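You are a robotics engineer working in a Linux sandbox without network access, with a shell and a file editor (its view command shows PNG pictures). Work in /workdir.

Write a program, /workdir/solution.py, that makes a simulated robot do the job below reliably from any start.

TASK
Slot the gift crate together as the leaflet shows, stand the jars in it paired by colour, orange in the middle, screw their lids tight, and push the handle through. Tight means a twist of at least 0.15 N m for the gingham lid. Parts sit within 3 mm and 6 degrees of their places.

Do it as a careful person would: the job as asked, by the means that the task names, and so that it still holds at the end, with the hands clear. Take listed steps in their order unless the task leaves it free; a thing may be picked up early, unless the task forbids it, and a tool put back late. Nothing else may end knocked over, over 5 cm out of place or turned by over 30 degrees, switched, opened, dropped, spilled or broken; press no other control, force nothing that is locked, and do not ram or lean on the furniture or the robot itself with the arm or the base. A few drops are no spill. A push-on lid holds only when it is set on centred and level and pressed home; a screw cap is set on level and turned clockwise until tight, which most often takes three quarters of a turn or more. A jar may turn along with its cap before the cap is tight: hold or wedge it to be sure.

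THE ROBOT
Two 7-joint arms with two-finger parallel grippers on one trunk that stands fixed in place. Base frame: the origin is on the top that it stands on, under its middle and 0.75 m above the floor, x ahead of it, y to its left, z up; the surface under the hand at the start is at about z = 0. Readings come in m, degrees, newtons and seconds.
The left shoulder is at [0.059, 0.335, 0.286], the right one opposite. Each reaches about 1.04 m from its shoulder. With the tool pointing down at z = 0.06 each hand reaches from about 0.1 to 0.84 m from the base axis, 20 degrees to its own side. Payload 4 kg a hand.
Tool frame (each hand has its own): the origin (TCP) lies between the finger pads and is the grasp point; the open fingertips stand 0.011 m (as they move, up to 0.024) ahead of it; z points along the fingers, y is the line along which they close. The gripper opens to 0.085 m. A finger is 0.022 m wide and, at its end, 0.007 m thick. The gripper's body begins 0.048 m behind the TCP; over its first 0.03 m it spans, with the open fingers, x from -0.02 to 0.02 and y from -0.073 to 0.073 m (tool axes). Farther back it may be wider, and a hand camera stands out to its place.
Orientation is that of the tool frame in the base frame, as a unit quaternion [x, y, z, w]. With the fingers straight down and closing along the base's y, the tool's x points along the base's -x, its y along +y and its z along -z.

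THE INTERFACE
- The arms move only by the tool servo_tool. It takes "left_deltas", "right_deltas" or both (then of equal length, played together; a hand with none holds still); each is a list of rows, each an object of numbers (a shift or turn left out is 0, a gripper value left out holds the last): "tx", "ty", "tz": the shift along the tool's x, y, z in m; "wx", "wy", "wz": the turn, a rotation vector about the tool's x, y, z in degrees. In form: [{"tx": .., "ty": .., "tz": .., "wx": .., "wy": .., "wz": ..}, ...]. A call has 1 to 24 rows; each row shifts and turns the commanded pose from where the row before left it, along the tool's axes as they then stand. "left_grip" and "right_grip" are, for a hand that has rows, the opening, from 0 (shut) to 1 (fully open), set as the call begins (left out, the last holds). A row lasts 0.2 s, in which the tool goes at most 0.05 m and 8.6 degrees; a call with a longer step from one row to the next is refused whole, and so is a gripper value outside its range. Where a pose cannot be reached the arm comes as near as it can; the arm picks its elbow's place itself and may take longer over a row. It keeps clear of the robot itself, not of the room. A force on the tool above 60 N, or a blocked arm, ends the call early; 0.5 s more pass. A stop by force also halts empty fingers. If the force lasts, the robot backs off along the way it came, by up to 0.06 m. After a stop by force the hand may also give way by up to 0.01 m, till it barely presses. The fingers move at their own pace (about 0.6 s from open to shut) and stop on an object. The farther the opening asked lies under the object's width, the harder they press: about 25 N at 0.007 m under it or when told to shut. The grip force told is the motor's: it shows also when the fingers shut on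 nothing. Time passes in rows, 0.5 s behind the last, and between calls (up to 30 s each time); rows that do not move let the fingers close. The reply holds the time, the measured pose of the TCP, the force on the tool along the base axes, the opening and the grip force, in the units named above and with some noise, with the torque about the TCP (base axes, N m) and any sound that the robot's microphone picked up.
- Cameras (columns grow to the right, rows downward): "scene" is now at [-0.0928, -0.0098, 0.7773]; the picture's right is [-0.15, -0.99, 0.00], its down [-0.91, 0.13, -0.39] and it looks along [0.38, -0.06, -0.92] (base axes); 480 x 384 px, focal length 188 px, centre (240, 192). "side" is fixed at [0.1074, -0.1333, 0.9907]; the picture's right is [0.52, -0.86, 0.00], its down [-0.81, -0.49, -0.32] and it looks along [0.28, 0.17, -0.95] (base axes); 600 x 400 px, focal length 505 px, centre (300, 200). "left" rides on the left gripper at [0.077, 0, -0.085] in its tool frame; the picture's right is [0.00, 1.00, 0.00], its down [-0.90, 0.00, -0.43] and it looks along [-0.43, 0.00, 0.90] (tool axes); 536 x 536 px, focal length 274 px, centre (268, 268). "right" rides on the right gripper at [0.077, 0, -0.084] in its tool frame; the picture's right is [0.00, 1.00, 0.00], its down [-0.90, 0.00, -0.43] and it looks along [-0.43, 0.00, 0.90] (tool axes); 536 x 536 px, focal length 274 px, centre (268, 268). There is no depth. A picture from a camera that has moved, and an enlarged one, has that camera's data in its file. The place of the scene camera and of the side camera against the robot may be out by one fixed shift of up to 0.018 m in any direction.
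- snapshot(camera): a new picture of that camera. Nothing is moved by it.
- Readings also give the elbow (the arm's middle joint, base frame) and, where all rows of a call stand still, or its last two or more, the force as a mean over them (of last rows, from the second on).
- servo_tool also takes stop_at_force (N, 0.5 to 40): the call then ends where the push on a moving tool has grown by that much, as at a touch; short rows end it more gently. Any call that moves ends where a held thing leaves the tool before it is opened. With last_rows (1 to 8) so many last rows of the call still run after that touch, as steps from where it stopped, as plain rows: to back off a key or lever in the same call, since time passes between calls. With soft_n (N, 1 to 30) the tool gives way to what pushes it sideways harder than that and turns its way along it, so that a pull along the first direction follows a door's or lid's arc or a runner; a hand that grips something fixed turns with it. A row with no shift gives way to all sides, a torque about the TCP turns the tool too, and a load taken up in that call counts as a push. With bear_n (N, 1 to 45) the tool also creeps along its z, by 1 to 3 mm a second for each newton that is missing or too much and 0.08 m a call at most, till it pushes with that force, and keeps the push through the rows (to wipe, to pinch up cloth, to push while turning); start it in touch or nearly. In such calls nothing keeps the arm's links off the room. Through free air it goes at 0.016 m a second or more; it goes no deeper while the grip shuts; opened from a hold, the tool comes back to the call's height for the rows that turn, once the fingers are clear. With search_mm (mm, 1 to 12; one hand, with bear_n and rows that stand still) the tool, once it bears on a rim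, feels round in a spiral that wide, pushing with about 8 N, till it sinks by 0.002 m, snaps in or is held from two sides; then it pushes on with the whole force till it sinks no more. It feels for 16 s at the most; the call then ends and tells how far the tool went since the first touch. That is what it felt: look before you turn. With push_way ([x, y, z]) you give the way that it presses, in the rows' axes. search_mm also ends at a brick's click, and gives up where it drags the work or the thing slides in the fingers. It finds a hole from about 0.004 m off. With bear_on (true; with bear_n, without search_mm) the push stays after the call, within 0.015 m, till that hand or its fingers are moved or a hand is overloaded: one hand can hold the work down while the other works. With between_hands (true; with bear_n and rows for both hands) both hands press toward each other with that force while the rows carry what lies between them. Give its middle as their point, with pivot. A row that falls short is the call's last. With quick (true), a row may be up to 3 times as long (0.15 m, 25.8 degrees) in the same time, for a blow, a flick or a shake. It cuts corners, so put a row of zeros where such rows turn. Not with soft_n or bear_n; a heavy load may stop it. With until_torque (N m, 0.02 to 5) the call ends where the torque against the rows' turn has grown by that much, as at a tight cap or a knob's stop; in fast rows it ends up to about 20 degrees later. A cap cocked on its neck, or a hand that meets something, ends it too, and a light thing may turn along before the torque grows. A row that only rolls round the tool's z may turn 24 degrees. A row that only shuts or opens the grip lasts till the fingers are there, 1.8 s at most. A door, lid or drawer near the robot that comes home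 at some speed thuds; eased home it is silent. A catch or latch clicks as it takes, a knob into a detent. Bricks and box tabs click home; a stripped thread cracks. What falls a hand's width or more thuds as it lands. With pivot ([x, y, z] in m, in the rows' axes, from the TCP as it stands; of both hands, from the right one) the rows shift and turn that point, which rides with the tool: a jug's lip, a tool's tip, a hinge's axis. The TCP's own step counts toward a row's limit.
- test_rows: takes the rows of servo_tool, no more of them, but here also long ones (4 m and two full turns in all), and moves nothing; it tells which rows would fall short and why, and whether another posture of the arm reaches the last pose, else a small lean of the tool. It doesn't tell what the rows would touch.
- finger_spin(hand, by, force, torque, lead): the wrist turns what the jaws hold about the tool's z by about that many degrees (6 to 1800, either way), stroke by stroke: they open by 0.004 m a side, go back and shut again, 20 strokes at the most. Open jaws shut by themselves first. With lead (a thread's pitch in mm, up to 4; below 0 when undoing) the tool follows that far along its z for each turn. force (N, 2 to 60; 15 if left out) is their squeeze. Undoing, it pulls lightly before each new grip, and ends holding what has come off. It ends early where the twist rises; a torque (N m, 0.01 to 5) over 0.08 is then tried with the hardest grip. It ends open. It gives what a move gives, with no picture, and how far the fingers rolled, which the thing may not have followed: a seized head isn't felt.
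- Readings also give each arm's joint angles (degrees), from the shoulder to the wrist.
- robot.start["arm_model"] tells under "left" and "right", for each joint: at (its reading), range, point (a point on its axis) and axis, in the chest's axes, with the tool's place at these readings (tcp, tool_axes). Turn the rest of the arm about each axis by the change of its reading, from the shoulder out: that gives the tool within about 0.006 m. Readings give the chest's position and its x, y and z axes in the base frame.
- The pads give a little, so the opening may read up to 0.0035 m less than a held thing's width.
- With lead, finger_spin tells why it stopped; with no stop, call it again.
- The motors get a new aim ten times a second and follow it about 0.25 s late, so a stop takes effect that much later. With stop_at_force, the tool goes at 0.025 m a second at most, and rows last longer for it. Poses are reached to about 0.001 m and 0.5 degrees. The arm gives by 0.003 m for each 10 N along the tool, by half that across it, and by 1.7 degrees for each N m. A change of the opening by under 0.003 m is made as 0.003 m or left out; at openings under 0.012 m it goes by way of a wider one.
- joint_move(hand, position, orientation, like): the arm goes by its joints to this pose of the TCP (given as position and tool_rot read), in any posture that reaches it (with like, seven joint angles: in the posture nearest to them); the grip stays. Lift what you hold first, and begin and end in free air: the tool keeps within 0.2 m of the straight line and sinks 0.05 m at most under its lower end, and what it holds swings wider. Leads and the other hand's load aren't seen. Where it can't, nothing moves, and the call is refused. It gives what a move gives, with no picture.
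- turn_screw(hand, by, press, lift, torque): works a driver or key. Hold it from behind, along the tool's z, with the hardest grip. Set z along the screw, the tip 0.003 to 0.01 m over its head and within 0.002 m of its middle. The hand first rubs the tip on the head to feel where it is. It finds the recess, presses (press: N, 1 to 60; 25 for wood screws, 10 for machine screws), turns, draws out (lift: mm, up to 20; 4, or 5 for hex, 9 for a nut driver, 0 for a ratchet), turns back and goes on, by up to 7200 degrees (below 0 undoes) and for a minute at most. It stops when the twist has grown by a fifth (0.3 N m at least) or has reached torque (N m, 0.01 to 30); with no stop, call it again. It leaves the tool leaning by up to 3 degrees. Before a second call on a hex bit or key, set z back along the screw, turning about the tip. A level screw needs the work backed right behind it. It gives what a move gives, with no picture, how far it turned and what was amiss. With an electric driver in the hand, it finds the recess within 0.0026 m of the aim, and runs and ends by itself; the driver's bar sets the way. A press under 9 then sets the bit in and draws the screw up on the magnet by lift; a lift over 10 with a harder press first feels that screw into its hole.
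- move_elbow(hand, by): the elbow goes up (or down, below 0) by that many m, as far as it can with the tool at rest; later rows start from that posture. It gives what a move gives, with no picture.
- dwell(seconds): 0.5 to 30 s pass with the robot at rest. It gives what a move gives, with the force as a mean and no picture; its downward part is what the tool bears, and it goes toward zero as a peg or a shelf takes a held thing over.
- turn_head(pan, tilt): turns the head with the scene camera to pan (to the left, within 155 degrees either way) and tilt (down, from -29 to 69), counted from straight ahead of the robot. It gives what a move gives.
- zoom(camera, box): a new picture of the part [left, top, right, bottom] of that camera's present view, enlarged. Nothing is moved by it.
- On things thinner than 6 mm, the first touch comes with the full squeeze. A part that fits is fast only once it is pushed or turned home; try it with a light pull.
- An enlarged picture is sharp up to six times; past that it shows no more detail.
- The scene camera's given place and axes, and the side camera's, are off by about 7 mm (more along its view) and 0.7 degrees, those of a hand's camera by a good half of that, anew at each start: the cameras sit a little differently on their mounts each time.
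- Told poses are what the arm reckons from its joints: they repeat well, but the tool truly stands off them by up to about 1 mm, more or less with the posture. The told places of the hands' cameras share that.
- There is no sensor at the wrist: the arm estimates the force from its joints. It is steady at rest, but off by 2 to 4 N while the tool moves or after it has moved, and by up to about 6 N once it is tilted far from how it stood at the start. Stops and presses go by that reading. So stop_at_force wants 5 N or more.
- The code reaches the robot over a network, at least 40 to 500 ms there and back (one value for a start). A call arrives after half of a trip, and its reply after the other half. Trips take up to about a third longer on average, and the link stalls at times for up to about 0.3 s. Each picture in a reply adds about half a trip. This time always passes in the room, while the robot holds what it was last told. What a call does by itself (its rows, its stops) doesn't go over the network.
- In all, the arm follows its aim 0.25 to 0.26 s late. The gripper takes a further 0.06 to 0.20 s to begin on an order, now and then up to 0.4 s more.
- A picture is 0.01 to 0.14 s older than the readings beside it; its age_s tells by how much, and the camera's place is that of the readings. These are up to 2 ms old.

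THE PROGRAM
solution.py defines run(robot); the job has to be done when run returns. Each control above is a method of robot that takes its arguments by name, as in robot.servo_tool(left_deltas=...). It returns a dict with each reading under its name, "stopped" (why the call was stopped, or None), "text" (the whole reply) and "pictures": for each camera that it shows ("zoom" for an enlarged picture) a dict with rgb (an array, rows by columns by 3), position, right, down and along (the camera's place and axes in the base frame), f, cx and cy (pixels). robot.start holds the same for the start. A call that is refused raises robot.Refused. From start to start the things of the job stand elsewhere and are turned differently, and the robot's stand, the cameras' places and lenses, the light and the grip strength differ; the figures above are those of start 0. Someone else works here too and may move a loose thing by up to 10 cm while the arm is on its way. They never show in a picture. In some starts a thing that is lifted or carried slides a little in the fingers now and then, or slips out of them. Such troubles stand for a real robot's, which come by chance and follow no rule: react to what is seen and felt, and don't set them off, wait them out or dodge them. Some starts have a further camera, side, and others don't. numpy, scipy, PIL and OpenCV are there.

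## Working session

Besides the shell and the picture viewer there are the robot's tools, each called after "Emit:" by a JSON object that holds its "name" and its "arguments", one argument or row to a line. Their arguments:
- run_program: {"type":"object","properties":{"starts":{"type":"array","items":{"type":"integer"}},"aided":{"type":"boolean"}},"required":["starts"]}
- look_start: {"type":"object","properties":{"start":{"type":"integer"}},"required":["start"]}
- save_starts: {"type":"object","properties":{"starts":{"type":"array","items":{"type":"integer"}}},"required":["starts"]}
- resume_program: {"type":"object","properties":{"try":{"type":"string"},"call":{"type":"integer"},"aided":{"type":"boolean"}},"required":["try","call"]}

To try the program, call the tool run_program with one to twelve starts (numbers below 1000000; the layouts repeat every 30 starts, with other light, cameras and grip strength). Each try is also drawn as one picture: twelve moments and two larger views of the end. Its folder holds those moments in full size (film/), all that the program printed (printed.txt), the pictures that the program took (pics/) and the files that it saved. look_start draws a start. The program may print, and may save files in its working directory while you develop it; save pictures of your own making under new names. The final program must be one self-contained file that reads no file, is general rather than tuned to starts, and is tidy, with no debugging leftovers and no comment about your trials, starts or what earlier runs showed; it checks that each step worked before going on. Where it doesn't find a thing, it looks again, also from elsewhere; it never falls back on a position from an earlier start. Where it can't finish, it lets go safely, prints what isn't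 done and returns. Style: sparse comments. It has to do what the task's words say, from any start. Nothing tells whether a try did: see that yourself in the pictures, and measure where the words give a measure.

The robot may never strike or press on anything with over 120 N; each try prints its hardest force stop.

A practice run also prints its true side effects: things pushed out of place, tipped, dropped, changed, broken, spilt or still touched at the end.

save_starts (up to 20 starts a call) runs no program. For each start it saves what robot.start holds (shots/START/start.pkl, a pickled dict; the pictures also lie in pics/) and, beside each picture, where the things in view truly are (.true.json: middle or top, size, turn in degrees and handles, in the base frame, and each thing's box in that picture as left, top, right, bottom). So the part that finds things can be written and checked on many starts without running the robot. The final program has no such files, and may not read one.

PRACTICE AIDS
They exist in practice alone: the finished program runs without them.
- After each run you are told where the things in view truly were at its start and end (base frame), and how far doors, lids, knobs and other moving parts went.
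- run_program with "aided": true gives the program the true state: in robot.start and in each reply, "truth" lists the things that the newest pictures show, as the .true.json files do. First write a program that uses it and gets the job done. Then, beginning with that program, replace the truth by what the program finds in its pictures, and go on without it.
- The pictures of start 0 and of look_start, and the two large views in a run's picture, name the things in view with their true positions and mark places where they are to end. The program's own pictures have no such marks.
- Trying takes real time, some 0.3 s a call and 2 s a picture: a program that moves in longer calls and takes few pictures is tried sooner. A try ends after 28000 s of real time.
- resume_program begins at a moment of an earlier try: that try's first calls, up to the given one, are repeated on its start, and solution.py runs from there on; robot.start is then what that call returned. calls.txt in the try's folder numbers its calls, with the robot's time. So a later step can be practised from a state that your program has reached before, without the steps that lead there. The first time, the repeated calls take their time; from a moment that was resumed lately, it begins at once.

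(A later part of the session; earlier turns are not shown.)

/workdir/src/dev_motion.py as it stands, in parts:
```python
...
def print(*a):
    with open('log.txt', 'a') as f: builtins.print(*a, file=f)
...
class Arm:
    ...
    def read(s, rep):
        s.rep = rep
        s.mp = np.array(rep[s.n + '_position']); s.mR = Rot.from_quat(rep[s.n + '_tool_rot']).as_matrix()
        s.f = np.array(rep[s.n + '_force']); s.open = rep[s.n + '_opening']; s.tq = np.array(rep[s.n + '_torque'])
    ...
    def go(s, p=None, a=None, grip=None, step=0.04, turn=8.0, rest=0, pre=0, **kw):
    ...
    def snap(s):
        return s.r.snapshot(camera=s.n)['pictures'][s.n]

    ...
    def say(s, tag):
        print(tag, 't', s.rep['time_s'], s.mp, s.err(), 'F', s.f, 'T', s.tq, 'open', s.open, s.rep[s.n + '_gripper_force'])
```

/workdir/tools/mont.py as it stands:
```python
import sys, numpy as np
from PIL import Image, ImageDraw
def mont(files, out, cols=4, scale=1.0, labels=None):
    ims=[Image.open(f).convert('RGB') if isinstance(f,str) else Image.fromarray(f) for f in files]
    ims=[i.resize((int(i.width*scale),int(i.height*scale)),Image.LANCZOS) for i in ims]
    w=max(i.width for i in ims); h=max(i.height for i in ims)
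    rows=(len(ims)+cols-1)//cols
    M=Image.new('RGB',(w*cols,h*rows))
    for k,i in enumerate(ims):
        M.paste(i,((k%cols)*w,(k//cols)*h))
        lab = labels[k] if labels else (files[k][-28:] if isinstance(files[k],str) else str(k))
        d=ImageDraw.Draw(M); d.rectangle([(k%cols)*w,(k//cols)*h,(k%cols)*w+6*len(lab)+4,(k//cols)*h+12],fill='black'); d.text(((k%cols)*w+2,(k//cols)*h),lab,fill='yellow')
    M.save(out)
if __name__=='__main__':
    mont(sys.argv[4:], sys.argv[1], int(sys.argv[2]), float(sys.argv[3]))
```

```bash
cd /workdir; grep -E "STOP|keys|down|sound|heard" runs/007_start4/log.txt | cut -c1-230 | sed 's/array//g; s/stopped in row/row/; s/the force on the tool changed.*got//' | head -40; grep settle runs/007_start4/log.txt | sed 's/array//g' | head -20; python3 tools/mont.py v/m0.png 3 1.2 $(ls runs/007_start4/pics/*_left.png | sed -n '2p;4p;6p;7p;9p') $(ls runs/007_start4/pics/*_right.png | tail -2 | head -1)
```

```text
keys ['stopped', 'text', 'taken', 'truth'] mount [ 0.07703072 -0.00052278 -0.08435351]
STOP row 10 (left hand):  [ 0.3396 -0.0849  0.134 ] [0.4 2.3 0.4]
end down t 29.8 [ 0.3396 -0.0849  0.134 ] (([-0.4, -0.9,  0. ]), ([ 0.11, -0.11, -0.11])) F [0.4 2.3 0.4] T [-0.12  0.11  0.08] open 0.008 24.2
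keys ['stopped', 'text', 'taken', 'truth'] mount [ 0.07716771 -0.00027064 -0.08434697]
STOP row 10 (left hand):  [0.3398 0.0843 0.1343] [-3.   0.4  0.5]
end down t 66.2 [0.3398 0.0843 0.1343] (([-0.2,  0.3,  0. ]), ([-0.23,  0.  , -0.23])) F [-3.   0.4  0.5] T [-0.08 -0.51  0.1 ] open 0.008 24.8
keys ['stopped', 'text', 'taken', 'truth'] mount [ 0.0761006  -0.00022291 -0.0841994 ]
STOP row 24 (left hand):  [2.847e-01 2.000e-04 6.180e-02] [-1.   0.8 -0.3]
side down t 104.0 [2.847e-01 2.000e-04 6.180e-02] (([0.7, 0.2, 0. ]), ([-0.  , -0.16,  0.16])) F [-1.   0.8 -0.3] T [-0.04 -0.14  0.12] open 0.008 24.7
keys ['stopped', 'text', 'taken', 'truth'] mount [ 0.07639964 -0.00035403 -0.08409964]
STOP row 24 (left hand):  [3.962e-01 1.000e-04 6.170e-02] [0.2 0.9 0.8]
side down t 141.2 [3.962e-01 1.000e-04 6.170e-02] (([0.2, 0.1, 0. ]), ([-0.  , -0.16, -0.16])) F [0.2 0.9 0.8] T [-0.1  -0.09  0.05] open 0.008 24.9
keys ['stopped', 'text', 'taken', 'truth'] mount [ 0.07650458 -0.00049737 -0.08419817]
STOP row 23 (left hand):  [ 0.3402 -0.0004  0.0595] [-1.5 -0.5 -0.1]
long down t 184.6 [ 0.3402 -0.0004  0.0595] (([ 0.2, -0.4,  0. ]), ([-0.  , -0.16,  0.4 ])) F [-1.5 -0.5 -0.1] T [ 0.07 -0.42 -0.05] open 0.008 24.5
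keys ['stopped', 'text', 'taken', 'truth'] mount [ 0.07716497 -0.00039499 -0.08420754]
short down t 219.8 [ 0.3702 -0.028   0.0609] (([0.2, 0. , 3.9]), ([0.34, 0.11, 0.23])) F [-2.   1.4  3.9] T [ 0.01 -0.2   0.08] open 0.008 24.7
keys ['stopped', 'text', 'taken', 'truth'] mount [ 0.07730549 -0.00043097 -0.08420549]
STOP row 11 (left hand):  [0.3706 0.0277 0.0878] [-1.1  0.  -1.2]
short down t 255.9 [0.3706 0.0277 0.0878] (([ 0.6, -0.3,  0. ]), ([-0.34,  0.46,  0.34])) F [-1.1  0.  -1.2] T [-0.11 -0.26  0.05] open 0.008 25.0
keys ['stopped', 'text', 'taken', 'truth'] mount [ 0.07699964  0.00035742 -0.08469964]
STOP row 3 (right hand):  [0.3128 0.056  0.0868] [0.4 0.8 1.1]
jar down t 295.0 [0.3128 0.056  0.0868] (([0.8, 0. , 0. ]), ([ 0.  , -0.16,  0.16])) F [0.4 0.8 1.1] T [-0.34  0.2  -0.06] open 0.036 24.5
keys ['stopped', 'text', 'taken', 'truth'] mount [ 0.07709961  0.00044869 -0.08479922]
STOP row 3 (right hand):  [0.3682 0.056  0.0871] [ 1.2 -0.7  1.1]
jar down t 329.9 [0.3682 0.056  0.0871] (([0.2, 0. , 0. ]), ([ 0.  , -0.16,  0.08])) F [ 1.2 -0.7  1.1] T [0.04 0.42 0.13] open 0.036 25.1
keys ['stopped', 'text', 'taken', 'truth'] mount [ 0.07687871  0.00039735 -0.08510932]
STOP row 3 (right hand):  [0.3119 0.     0.0866] [ 0.6 -0.5 -0.3]
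jar down t 369.7 [0.3119 0.     0.0866] (([-0.1,  0. , -0. ]), ([-0.  ,  0.16,  0.32])) F [ 0.6 -0.5 -0.3] T [-0.05  0.27 -0.06] open 0.036 24.6
keys ['stopped', 'text', 'taken', 'truth'] mount [ 0.07720374  0.00032304 -0.08490187]
STOP row 3 (right hand):  [ 3.684e-01 -3.000e-04  8.720e-02] [ 0.7 -0.8  2.2]
jar down t 409.7 [ 3.684e-01 -3.000e-04  8.720e-02] (([ 0.4, -0.3,  0. ]), ([-0.  ,  0.16, -0.32])) F [ 0.7 -0.8  2.2] T [-0.18  0.36  0.05] open 0.036 24.9
keys ['stopped', 'text', 'taken', 'truth'] mount [ 0.07732015  0.00037985 -0.08489134]
STOP row 3 (right hand):  [ 0.312  -0.056   0.0866] [-0.5  1.   0.6]
jar down t 446.4 [ 0.312  -0.056   0.0866] (([ 0.,  0., -0.]), ([ 0.,  0., -0.])) F [-0.5  1.   0.6] T [-0.41  0.25 -0.14] open 0.036 24.7
keys ['stopped', 'text', 'taken', 'truth'] mount [ 0.07720049  0.00029088 -0.0849    ]
STOP row 3 (right hand):  [ 0.3681 -0.0558  0.087 ] [ 0.3 -0.5  0.9]
jar down t 482.8 [ 0.3681 -0.0558  0.087 ] (([0.1, 0.2, 0. ]), ([-0.  ,  0.16, -0.  ])) F [ 0.3 -0.5  0.9] T [-0.16  0.33 -0.09] open 0.036 24.6
  settle 0 [0.  0.  0.7] [ 0.08 -0.08  0.  ] (([ 0.1, -0.4,  0.2]), ([0., 0., 0.]))
  settle 1 [-0.1  0.4 -0.2] [0. 0. 0.] (([ 0.1, -0.4,  0.1]), ([0., 0., 0.]))
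  settle 2 [-0.1  0.4 -0.1] [0. 0. 0.] (([0.3, 1.1, 0.3]), ([0., 0., 0.]))
  settle 0 [ 0.1 -1.1  0.6] [-0.11  0.11 -0.11] (([-0.3, -0.1,  0.3]), ([ 0.11,  0.11, -0.11]))
  settle 0 [1.3 0.6 0. ] [-0.24 -0.08  0.08] (([ 0. , -0.3, -0.2]), ([-0.08, -0.24,  0.08]))
  settle 1 [0.  0.3 0.2] [-0.24 -0.08  0.08] (([ 0. ,  0.6, -0.2]), ([-0.16,  0.32,  0.08]))
  settle 2 [ 0.  -0.6  0.2] [ 0.32 -0.16  0.08] (([ 0. , -0.8, -0.2]), ([ 0.41, -0.24,  0.16]))
  settle 0 [-0.2  0.3  0.2] [-0.23 -0.11 -0.34] (([ 0.2, -0.3, -0.5]), ([ 0.34, -0.11,  0.23]))
  settle 1 [-0.2  0.3  0.5] [-0.34 -0.11  0.23] (([ 0.2, -0.4,  0.5]), ([-0.34,  0.34,  0.23]))
  settle 2 [-0.2  0.4 -0.5] [0.34 0.34 0.23] (([-0.5,  0.5, -0.2]), ([-0.23, -0.11, -0.23]))
  settle 0 [ 0.3  0.  -0.3] [-0.16  0.   -0.32] (([0.9, 0.1, 0.3]), ([-0.  , -0.16,  0.16]))
  settle 1 [-0.9 -0.1 -0.3] [-0.16  0.    0.16] (([ 0.1,  0. , -0.8]), ([ 0.  ,  0.32, -0.32]))
  settle 2 [-0.1  0.   0.8] [ 0.32 -0.   -0.32] (([-0.5,  0.1,  0.6]), ([-0.  , -0.16,  0.16]))
  settle 0 [-0.5  0.3 -0.5] [-0.16  0.    0.16] (([-0.1, -0.6, -0.7]), ([-0.  , -0.16,  0.16]))
  settle 1 [0.1 0.6 0.7] [-0.16  0.    0.16] (([-0.4,  0.3,  0.5]), ([-0.08,  0.24, -0.32]))
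  settle 2 [ 0.4 -0.3 -0.5] [ 0.24 -0.08 -0.32] (([ 0.2, -0.4, -0. ]), ([-0.  , -0.16,  0.16]))
  settle 0 [ 0.5 -0.5 -1.1] [-0.16  0.    0.16] (([0.3, 0.5, 0.2]), ([-0.  , -0.16,  0.16]))
  settle 1 [-0.3 -0.5 -0.2] [-0.16  0.    0.16] (([-0.6,  0.3, -0.8]), ([0.  , 0.32, 0.16]))
  settle 2 [ 0.6 -0.3  0.8] [ 0.32 -0.    0.16] (([ 0.4, -0.2,  0.8]), ([-0.  , -0.16, -0.08]))
  settle 0 [ 1.   0.7 -0.1] [-0.16  0.   -0.08] (([-0.1,  0.4,  0.1]), ([-0.  , -0.16, -0.08]))
```

View /workdir/v/m0.png

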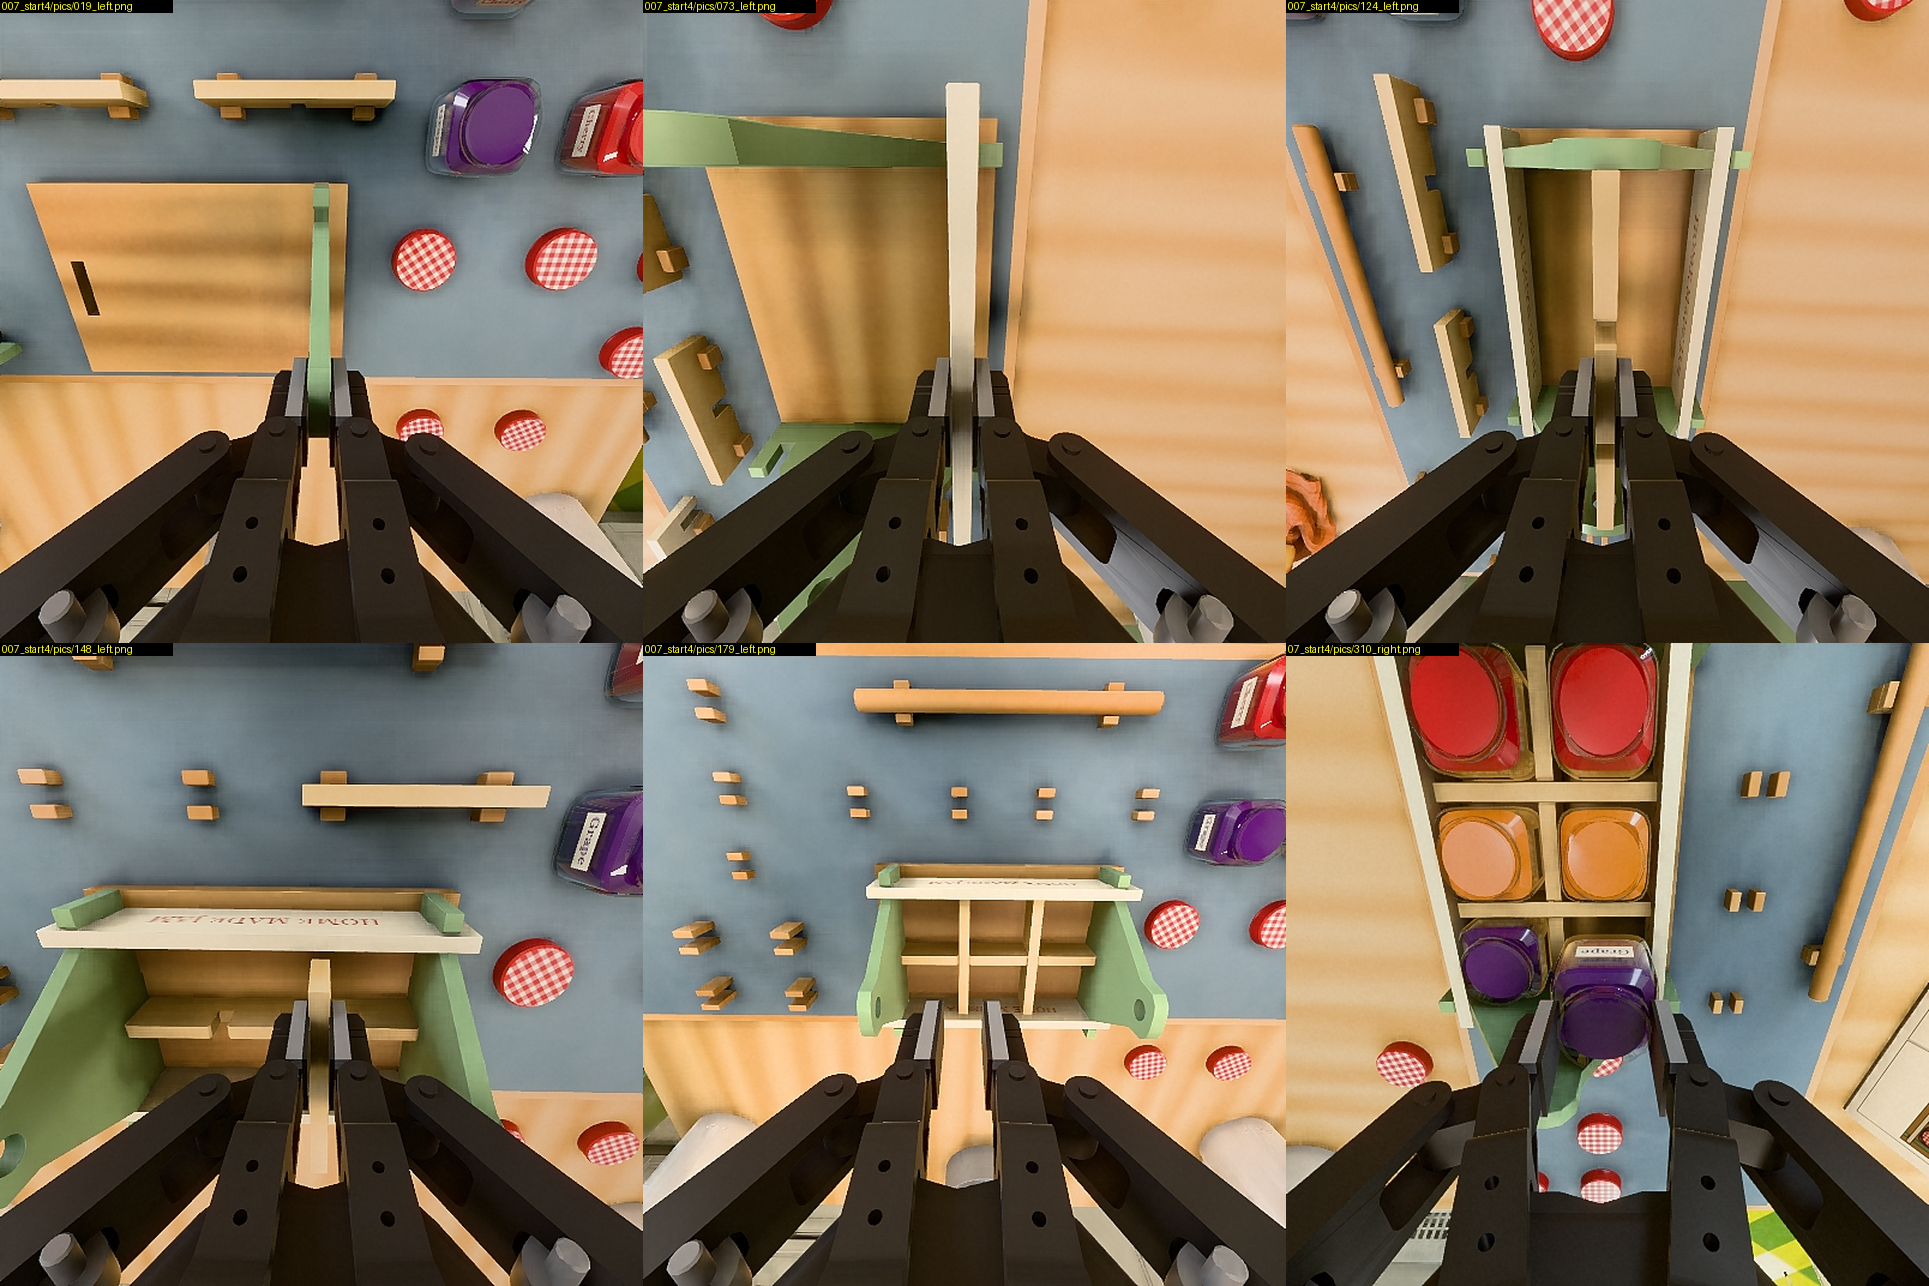

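```bash
cd /workdir && cat src/dev_motion.py > solution.py; cat >> solution.py <<'EOF'

def fetch(A, c, z0, yaw, c2, yaw2):
    A.go([*A.p[:2], 0.2])
    A.go([*c, 0.2], yaw, grip=0.055)
    A.go([*c, z0 + 0.05], rest=2)
    A.go([*c, z0 + 0.0265], step=0.01, rest=1)
    A.go(grip=0.0); A.say('lid gripped')
    A.go([*c, 0.2])
    A.go([*c2, 0.2], yaw2)
    A.go([*c2, 0.104], rest=2); A.say('above'); A.snap()
    A.go([*c2, 0.085], step=0.001, stop_at_force=5); A.say('down')
    A.snap()

def run(robot):
    L, R = Arm(robot, 'left'), Arm(robot, 'right')
    print(R.a, L.a)
    fetch(R, (0.36, -0.155), 0.009, -90, (0.3673, -0.0005), -60)
    for k in range(3):
        for j in range(10):
            ok = R.go(a=R.a[0] - 12, turn=4, rest=2, until_torque=0.25, bear_n=4); R.say('turn %d %.0f' % (k, R.a[0]))
            print(R.rep['text'].split('\n')[7:9], R.rep['stopped'])
            R.p[2] = R.mp[2]
            if not ok: break
        if not ok: break
        R.go(grip=0.048); R.go(a=-60); R.go(grip=0.0)
    print(R.rep['text'])
    R.snap()
    R.go(grip=0.048); R.go([*R.p[:2], 0.2]); R.snap()
    fetch(R, (0.361, -0.25), 0.009, -90, (0.3113, 0.0), -60)
    rep = robot.finger_spin(hand='right', by=500, force=25, torque=0.2, lead=3)
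    print(rep['text']); R.read(rep); R.p = R.mp.copy(); R.a = Arm(type('o', (), dict(start=rep)), 'right').a
    R.go([*R.p[:2], 0.2]); R.snap()
EOF
```

```text
(no output)
```

Emit:
{"name": "resume_program", "arguments": {
  "try": "runs/007_start4",
  "call": 273,
  "aided": true
}}

```text
start 4: the program ran to its end; ended at 602 s after 43 calls; force stops 0; side effects: none; picture: runs/008_start4/film.png
truly, at the start (base frame, m): crate end middle [0.348, 0.22, 0.072], turned -90.0 degrees; crate side middle [0.515, 0.27, 0.028], turned -90.0 degrees; short divider middle [0.455, 0.07, 0.024], turned -90.0 degrees; crate end middle [0.292, 0.22, 0.072], turned -90.0 degrees; crate side middle [0.463, 0.27, 0.028], turned -90.0 degrees; short divider middle [0.455, -0.07, 0.024], turned -90.0 degrees; long divider middle [0.408, 0.27, 0.024], turned -90.0 degrees; little cherry jam jar middle [0.513, -0.17, 0.035], turned -90.0 degrees; little cherry jam jar middle [0.437, -0.25, 0.035], turned -90.0 degrees; little apricot jam jar middle [0.533, -0.238, 0.035], turned -67.0 degrees; little apricot jam jar middle [0.437, -0.33, 0.035], turned -90.0 degrees; little grape jam jar middle [0.513, -0.33, 0.035], turned -90.0 degrees; little grape jam jar middle [0.437, -0.17, 0.035], turned -90.0 degrees; crate handle middle [0.515, 0.0, 0.023], turned 0.0 degrees; gingham lid middle [0.36, -0.155, 0.015], turned -143.0 degrees; gingham lid middle [0.196, -0.176, 0.006], turned 12.0 degrees
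truly, at the end (base frame, m): crate end middle [0.355, -0.049, 0.073], turned 7.0 degrees; crate side middle [0.401, 0.042, 0.04], turned -83.0 degrees; short divider middle [0.348, 0.007, 0.036], turned 7.0 degrees; crate end middle [0.335, 0.118, 0.073], turned 7.0 degrees; crate side middle [0.289, 0.028, 0.04], turned -83.0 degrees; short divider middle [0.341, 0.063, 0.036], turned 7.0 degrees; long divider middle [0.345, 0.035, 0.036], turned -83.0 degrees; little cherry jam jar middle [0.31, 0.085, 0.047], turned -83.0 degrees; little cherry jam jar middle [0.365, 0.092, 0.047], turned -83.0 degrees; little apricot jam jar middle [0.371, 0.038, 0.047], turned -84.0 degrees; little apricot jam jar middle [0.316, 0.032, 0.047], turned -84.0 degrees; little grape jam jar middle [0.38, -0.017, 0.047], turned -84.0 degrees; little grape jam jar middle [0.323, -0.024, 0.047], turned -84.0 degrees; crate handle middle [0.515, 0.0, 0.023], turned 0.0 degrees; gingham lid middle [0.363, -0.154, 0.015], turned -143.0 degrees; gingham lid middle [0.196, -0.176, 0.006], turned 12.0 degrees
```

```bash
cd /workdir; cat solution.py; echo ------; cat runs/008_start4/log.txt | head -80; ls runs/008_start4 runs/008_start4/pics
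```

```text
import numpy as np, cv2, pickle, builtins
def print(*a):
    with open('log.txt', 'a') as f: builtins.print(*a, file=f)
from scipy.spatial.transform import Rotation as Rot

DOWN = np.diag([-1.0, 1.0, -1.0])
def rot(axis, deg):
    return Rot.from_euler(axis, deg, degrees=True).as_matrix()
def facing(yaw, pitch=0.0, roll=0.0):
    return rot('z', yaw) @ rot('y', pitch) @ rot('x', roll) @ DOWN
def rotvec(R):
    return Rot.from_matrix(R).as_rotvec()

class Arm:
    def __init__(s, robot, name):
        s.r, s.n = robot, name
        s.side = 1 if name == 'left' else -1
        s.read(robot.start)
        s.p = s.mp.copy()
        az = np.degrees(np.arctan2(s.mp[1] - 0.335 * s.side, s.mp[0] - 0.059))
        near = az + s.side * (160 - robot.start[name + '_joint angles'][6])
        s.a = Rot.from_matrix(s.mR @ DOWN).as_euler('ZYX', degrees=True)
        s.a[0] += 360 * np.round((near - s.a[0]) / 360)
    def read(s, rep):
        s.rep = rep
        s.mp = np.array(rep[s.n + '_position']); s.mR = Rot.from_quat(rep[s.n + '_tool_rot']).as_matrix()
        s.f = np.array(rep[s.n + '_force']); s.open = rep[s.n + '_opening']; s.tq = np.array(rep[s.n + '_torque'])
    def rows(s, p0, a0, p, a, step, turn):
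        n = int(max(1, np.ceil(np.linalg.norm(p - p0) / step), np.ceil(np.linalg.norm(a - a0) / turn)))
        out = []
        for k in range(n):
            R0, R1 = facing(*(a0 + (a - a0) * k / n)), facing(*(a0 + (a - a0) * (k + 1) / n))
            t = R0.T @ (p - p0) / n; w = np.degrees(rotvec(R0.T @ R1))
            out.append(dict(zip(('tx', 'ty', 'tz', 'wx', 'wy', 'wz'), map(float, [*t, *w]))))
        return out
    def go(s, p=None, a=None, grip=None, step=0.04, turn=8.0, rest=0, pre=0, **kw):
        p = s.p if p is None else np.array(p, float)
        a = s.a if a is None else np.array((list(np.atleast_1d(a)) + [0, 0])[:3], float)
        rows = [{'tx': 0.0}] * pre + s.rows(s.p, s.a, p, a, step, turn) + [{'tx': 0.0}] * rest
        while rows:
            args = {s.n + '_deltas': rows[:24]}; rows = rows[24:]
            if grip is not None: args[s.n + '_grip'] = float(np.clip(grip / 0.085, 0, 1))
            rep = s.r.servo_tool(**args, **kw)
            s.read(rep)
            short = [l for l in rep['text'].split('\n') if 'reach' in l or 'sound' in l or 'heard' in l]
            if short: print(short)
            if rep['stopped'] or 'out of reach' in rep['text']:
                print('STOP', rep['stopped'], s.mp, s.f)
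                d = p - s.p
                e = Rot.from_matrix(s.mR @ DOWN).as_euler('ZYX', degrees=True)
                e[0] += 360 * np.round(((s.a[0] + a[0]) / 2 - e[0]) / 360)
                if rep['stopped'] and "row's line" in rep['stopped']:
                    if np.linalg.norm(d) > 1e-6 and np.allclose(a, s.a):
                        s.p = s.p + d * ((s.mp - s.p) @ d) / (d @ d)
                    else:
                        s.a = np.array([e[0], s.a[1], s.a[2]])
                else:
                    s.p, s.a = s.mp.copy(), e
                return False
        s.p, s.a = p, a
        return True
    def err(s):
        return np.round((s.mp - s.p) * 1000, 1), np.round(np.degrees(rotvec(s.mR @ facing(*s.a).T)), 2)
    def view(s, target, dist, yaw, pitch, row=-12.0):
        R = facing(yaw, pitch)
        ang = np.radians(25.4 + row)
        ray = R @ np.array([-np.sin(ang), 0, np.cos(ang)])
        return np.array(target) - ray * dist - R @ np.array([0.077, 0, -0.085])
    def snap(s):
        return s.r.snapshot(camera=s.n)['pictures'][s.n]

    def settle(s):
        for k in range(3):
            e = s.p - s.mp; w = rotvec(s.mR.T @ facing(*s.a))
            if np.abs(e).max() < 0.00035 and np.abs(w).max() < 0.004: break
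            t = s.mR.T @ e
            row = dict(zip(('tx', 'ty', 'tz', 'wx', 'wy', 'wz'), map(float, [*t, *np.degrees(w)])))
            s.read(s.r.servo_tool(**{s.n + '_deltas': [row, {'tx': 0.0}, {'tx': 0.0}]}))
            print('  settle', k, (e * 1000).round(1), np.degrees(w).round(2), s.err())
    def say(s, tag):
        print(tag, 't', s.rep['time_s'], s.mp, s.err(), 'F', s.f, 'T', s.tq, 'open', s.open, s.rep[s.n + '_gripper_force'])

def fetch(A, c, z0, yaw, c2, yaw2):
    A.go([*A.p[:2], 0.2])
    A.go([*c, 0.2], yaw, grip=0.055)
    A.go([*c, z0 + 0.05], rest=2)
    A.go([*c, z0 + 0.0265], step=0.01, rest=1)
    A.go(grip=0.0); A.say('lid gripped')
    A.go([*c, 0.2])
    A.go([*c2, 0.2], yaw2)
    A.go([*c2, 0.104], rest=2); A.say('above'); A.snap()
    A.go([*c2, 0.085], step=0.001, stop_at_force=5); A.say('down')
    A.snap()

def run(robot):
    L, R = Arm(robot, 'left'), Arm(robot, 'right')
    print(R.a, L.a)
    fetch(R, (0.36, -0.155), 0.009, -90, (0.3673, -0.0005), -60)
    for k in range(3):
        for j in range(10):
            ok = R.go(a=R.a[0] - 12, turn=4, rest=2, until_torque=0.25, bear_n=4); R.say('turn %d %.0f' % (k, R.a[0]))
            print(R.rep['text'].split('\n')[7:9], R.rep['stopped'])
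            R.p[2] = R.mp[2]
            if not ok: break
        if not ok: break
        R.go(grip=0.048); R.go(a=-60); R.go(grip=0.0)
    print(R.rep['text'])
    R.snap()
    R.go(grip=0.048); R.go([*R.p[:2], 0.2]); R.snap()
    fetch(R, (0.361, -0.25), 0.009, -90, (0.3113, 0.0), -60)
    rep = robot.finger_spin(hand='right', by=500, force=25, torque=0.2, lead=3)
    print(rep['text']); R.read(rep); R.p = R.mp.copy(); R.a = Arm(type('o', (), dict(start=rep)), 'right').a
    R.go([*R.p[:2], 0.2]); R.snap()
------
[-90.          0.1620813   0.       ] [ 6.01581088e+01 -4.17435572e-02 -1.56653242e-01]
lid gripped t 496.1 [ 0.3613 -0.1515  0.0445] (array([1.3, 3.5, 9. ]), array([ 1.38, -0.41,  0.32])) F [-4.3  0.7 24.3] T [ 0.8   0.28 -0.05] open 0.0 15.5
STOP stopped in row 3 (right hand): the held thing left the tool; the commanded pose is now the measured one [ 0.36   -0.1556  0.1024] [-0.3 -0.2  0.5]
above t 501.0 [ 0.3671 -0.001   0.1037] (array([-0.2, -0.5, -0.3]), array([-0.06, -0.1 , -0.1 ])) F [-0.7  0.1  0.5] T [-0.07  0.05 -0.12] open 0.0 18.1
STOP stopped in row 10 (right hand): the force on the tool changed by as much as was asked; the commanded pose now lies on the row's line, as far along as the tool got [ 0.3672 -0.0007  0.0975] [ 0.7 -1.2 -0.1]
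down t 504.3 [ 0.3672 -0.0007  0.0975] (array([-0.1, -0.2,  0. ]), array([-0.06, -0.1 , -0.1 ])) F [ 0.7 -1.2 -0.1] T [ 0.13  0.33 -0.03] open 0.0 18.2
turn 0 -72 t 506.6 [ 3.686e-01 -1.000e-04  9.740e-02] (array([ 1.3,  0.4, -0.1]), array([ 0.05, -0.32, -0.02])) F [2.6 1.  4.3] T [-0.15  0.31 -0.2 ] open 0.0 15.1
['left_gripper_force: 0.0', 'left_joint angles: [-44.7, 11.3, -36.8, 92.3, 6.7, 78.6, 126.9]'] None
turn 0 -84 t 508.8 [ 0.3678 -0.0005  0.0973] (array([ 0.5,  0. , -0.1]), array([ 0.18, -0.32,  0.  ])) F [ 2.1 -0.5  4.5] T [-0.07  0.24 -0.06] open 0.0 14.9
['left_gripper_force: 0.1', 'left_joint angles: [-44.7, 11.3, -36.8, 92.3, 6.7, 78.6, 126.9]'] None
turn 0 -96 t 510.7 [ 0.3677 -0.0005  0.0973] (array([0.4, 0. , 0. ]), array([-0.01, -0.16, -0.16])) F [-0.6  0.9  3.5] T [-0.26 -0.07 -0.1 ] open 0.0 15.0
['left_gripper_force: 0.0', 'left_joint angles: [-44.7, 11.3, -36.8, 92.3, 6.7, 78.6, 126.9]'] None
turn 0 -108 t 512.5 [ 3.677e-01 -3.000e-04  9.730e-02] (array([0.4, 0.2, 0. ]), array([-0.07,  0.09, -0.23])) F [0.6 0.7 3. ] T [-0.05  0.18 -0.19] open 0.0 15.2
['left_gripper_force: 0.0', 'left_joint angles: [-44.7, 11.3, -36.8, 92.3, 6.7, 78.6, 126.9]'] None
turn 0 -120 t 514.3 [0.3679 0.     0.0973] (array([0.6, 0.5, 0. ]), array([ 0.06, -0.1 ,  0.  ])) F [-1.4  0.5  4.8] T [ 0.14  0.04 -0.07] open 0.0 15.4
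['left_gripper_force: 0.0', 'left_joint angles: [-44.7, 11.3, -36.8, 92.3, 6.7, 78.6, 126.9]'] None
turn 0 -132 t 516.2 [ 0.3683 -0.0008  0.0974] (array([ 1. , -0.3,  0.1]), array([ 0.2 , -0.16,  0.01])) F [ 1.  -1.   2.4] T [-0.08  0.1  -0.07] open 0.0 17.2
['left_gripper_force: 0.1', 'left_joint angles: [-44.7, 11.3, -36.8, 92.3, 6.7, 78.6, 126.9]'] None
turn 0 -144 t 518.5 [ 0.3677 -0.0012  0.0972] (array([ 0.4, -0.7, -0.2]), array([-0.07, -0.14, -0.25])) F [ 1.2 -0.4  3.5] T [-0.15  0.15  0.04] open 0.0 18.0
['left_gripper_force: 0.0', 'left_joint angles: [-44.7, 11.3, -36.8, 92.3, 6.7, 78.6, 126.9]'] None
turn 0 -156 t 520.4 [ 3.676e-01 -2.000e-04  9.740e-02] (array([0.3, 0.3, 0.2]), array([-0.22, -0.05, -0.23])) F [ 0.9 -1.2  2.8] T [-0.03  0.27 -0.15] open 0.0 18.6
['left_gripper_force: 0.1', 'left_joint angles: [-44.7, 11.3, -36.8, 92.3, 6.7, 78.6, 126.9]'] None
turn 0 -168 t 522.2 [ 3.679e-01 -3.000e-04  9.740e-02] (array([0.6, 0.2, 0. ]), array([-0.22, -0.14, -0.07])) F [1.  0.1 3.3] T [-0.1   0.31 -0.2 ] open 0.0 18.1
['left_gripper_force: 0.1', 'left_joint angles: [-44.7, 11.3, -36.8, 92.3, 6.7, 78.6, 126.9]'] None
turn 0 -180 t 524.0 [ 3.678e-01 -3.000e-04  9.740e-02] (array([0.5, 0.2, 0. ]), array([-0.23, -0.  ,  0.11])) F [ 1.4 -0.4  4.3] T [-0.09  0.36 -0.06] open 0.0 18.1
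['left_gripper_force: 0.1', 'left_joint angles: [-44.7, 11.3, -36.8, 92.3, 6.7, 78.6, 126.9]'] None
STOP stopped in row 4 (right hand): the held thing left the tool; the commanded pose is now the measured one [ 3.676e-01 -3.000e-04  9.740e-02] [-0.3  0.1  0.9]
turn 1 -69 t 532.2 [ 3.676e-01 -3.000e-04  9.740e-02] (array([0., 0., 0.]), array([-0., -0.,  0.])) F [-0.3  0.1  0.9] T [-0.02  0.16 -0.09] open 0.0 19.9
['left_joint angles: [-44.7, 11.3, -36.8, 92.3, 6.7, 78.6, 126.9]', 'left_elbow: [0.1113, 0.3901, 0.6989]'] stopped in row 4 (right hand): the held thing left the tool; the commanded pose is now the measured one
time_s: 532.2
left_position: [0.4189, 0.4205, 0.3291]
left_tool_rot: [-0.501, 0.865, -0.001, 0.001]
left_force: [-2.1, -1.3, -0.9]
left_torque: [0.16, -0.31, 0.1]
left_opening: 0.016
left_gripper_force: 0.1
left_joint angles: [-44.7, 11.3, -36.8, 92.3, 6.7, 78.6, 126.9]
left_elbow: [0.1113, 0.3901, 0.6989]
right_position: [0.3676, -0.0003, 0.0974]
right_tool_rot: [0.57, 0.822, 0.0, 0.001]
right_force: [-0.3, 0.1, 0.9]
right_torque: [-0.02, 0.16, -0.09]
right_opening: 0.0
right_gripper_force: 19.9
right_joint angles: [24.1, 39.3, -35.0, 101.7, 29.2, 48.3, 37.5]
right_elbow: [0.303, -0.228, 0.614]
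right joints allow a turn about the tool's z of: [300.0, -170.0]
chest position: [-0.0001, -0.0, 0.2858]
chest axes: [[1.0, 0.0, 0.0], [0.0, 1.0, 0.0], [0.0, 0.0, 1.0]]
head pan, tilt: [5.0, 61.0]
stopped in row 4 (right hand): the held thing left the tool; the commanded pose is now the measured one
lid gripped t 544.8 [ 0.3609 -0.2499  0.0358] (array([-0.1,  0.1,  0.3]), array([-0.08, -0.24, -0.32])) F [ 0.7  0.7 -0.3] T [-0.13  0.12  0.01] open 0.0424 24.6
above t 550.6 [3.109e-01 1.000e-04 1.044e-01] (array([-0.4,  0.1,  0.4]), array([ 0.21,  0.14, -0.26])) F [1.9 0.1 0. ] T [-0.03  0.33 -0.18] open 0.0424 24.5
STOP stopped in row 9 (right hand): the force on the tool changed by as much as was asked; the commanded pose now lies on the row's line, as far along as the tool got [ 0.3114 -0.0004  0.099 ] [0.5 0.3 1.3]
down t 553.8 [ 0.3114 -0.0004  0.099 ] (array([ 0.1, -0.4,  0. ]), array([ 0.21,  0.14, -0.26])) F [0.5 0.3 1.3] T [ 0.02  0.21 -0.13] open 0.0424 24.9
time_s: 599.4
left_position: [0.419, 0.4205, 0.3291]
left_tool_rot: [-0.501, 0.865, -0.001, 0.001]
left_force: [-1.5, -1.1, -0.6]
left_mean force: [-1.58, -1.14, -0.74]
left_torque: [0.13, -0.24, 0.12]
left_opening: 0.016
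left_gripper_force: 0.0
left_joint angles: [-44.7, 11.3, -36.8, 92.3, 6.7, 78.6, 126.9]
left_elbow: [0.1113, 0.3901, 0.6989]
right_position: [0.3098, -0.0008, 0.1128]
right_tool_rot: [0.986, 0.168, 0.001, 0.005]
right_force: [0.3, -0.5, -0.3]
right_mean force: [0.3, -0.48, -0.24]
right_torque: [0.03, 0.16, 0.07]
right_opening: 0.0
right_gripper_force: 19.9
right_joint angles: [60.5, 28.9, 10.5, 109.0, -6.6, 43.1, -27.0]
right_elbow: [0.165, -0.1551, 0.6539]
chest position: [-0.0001, -0.0, 0.2858]
chest axes: [[1.0, 0.0, 0.0], [0.0, 1.0, 0.0], [0.0, 0.0, 1.0]]
head pan, tilt: [5.0, 61.0]
fingers rolled: 280.0
strokes: 2
stopped: the grip shut on nothing
runs/008_start4:
calls.txt
film
film.png
log.txt
pics
printed.txt
solution.py

runs/008_start4/pics:
327_right.json
327_right.png
329_right.json
329_right.png
345_right.json
345_right.png
349_right.json
349_right.png
358_right.json
358_right.png
360_right.json
360_right.png
364_right.json
364_right.png
```

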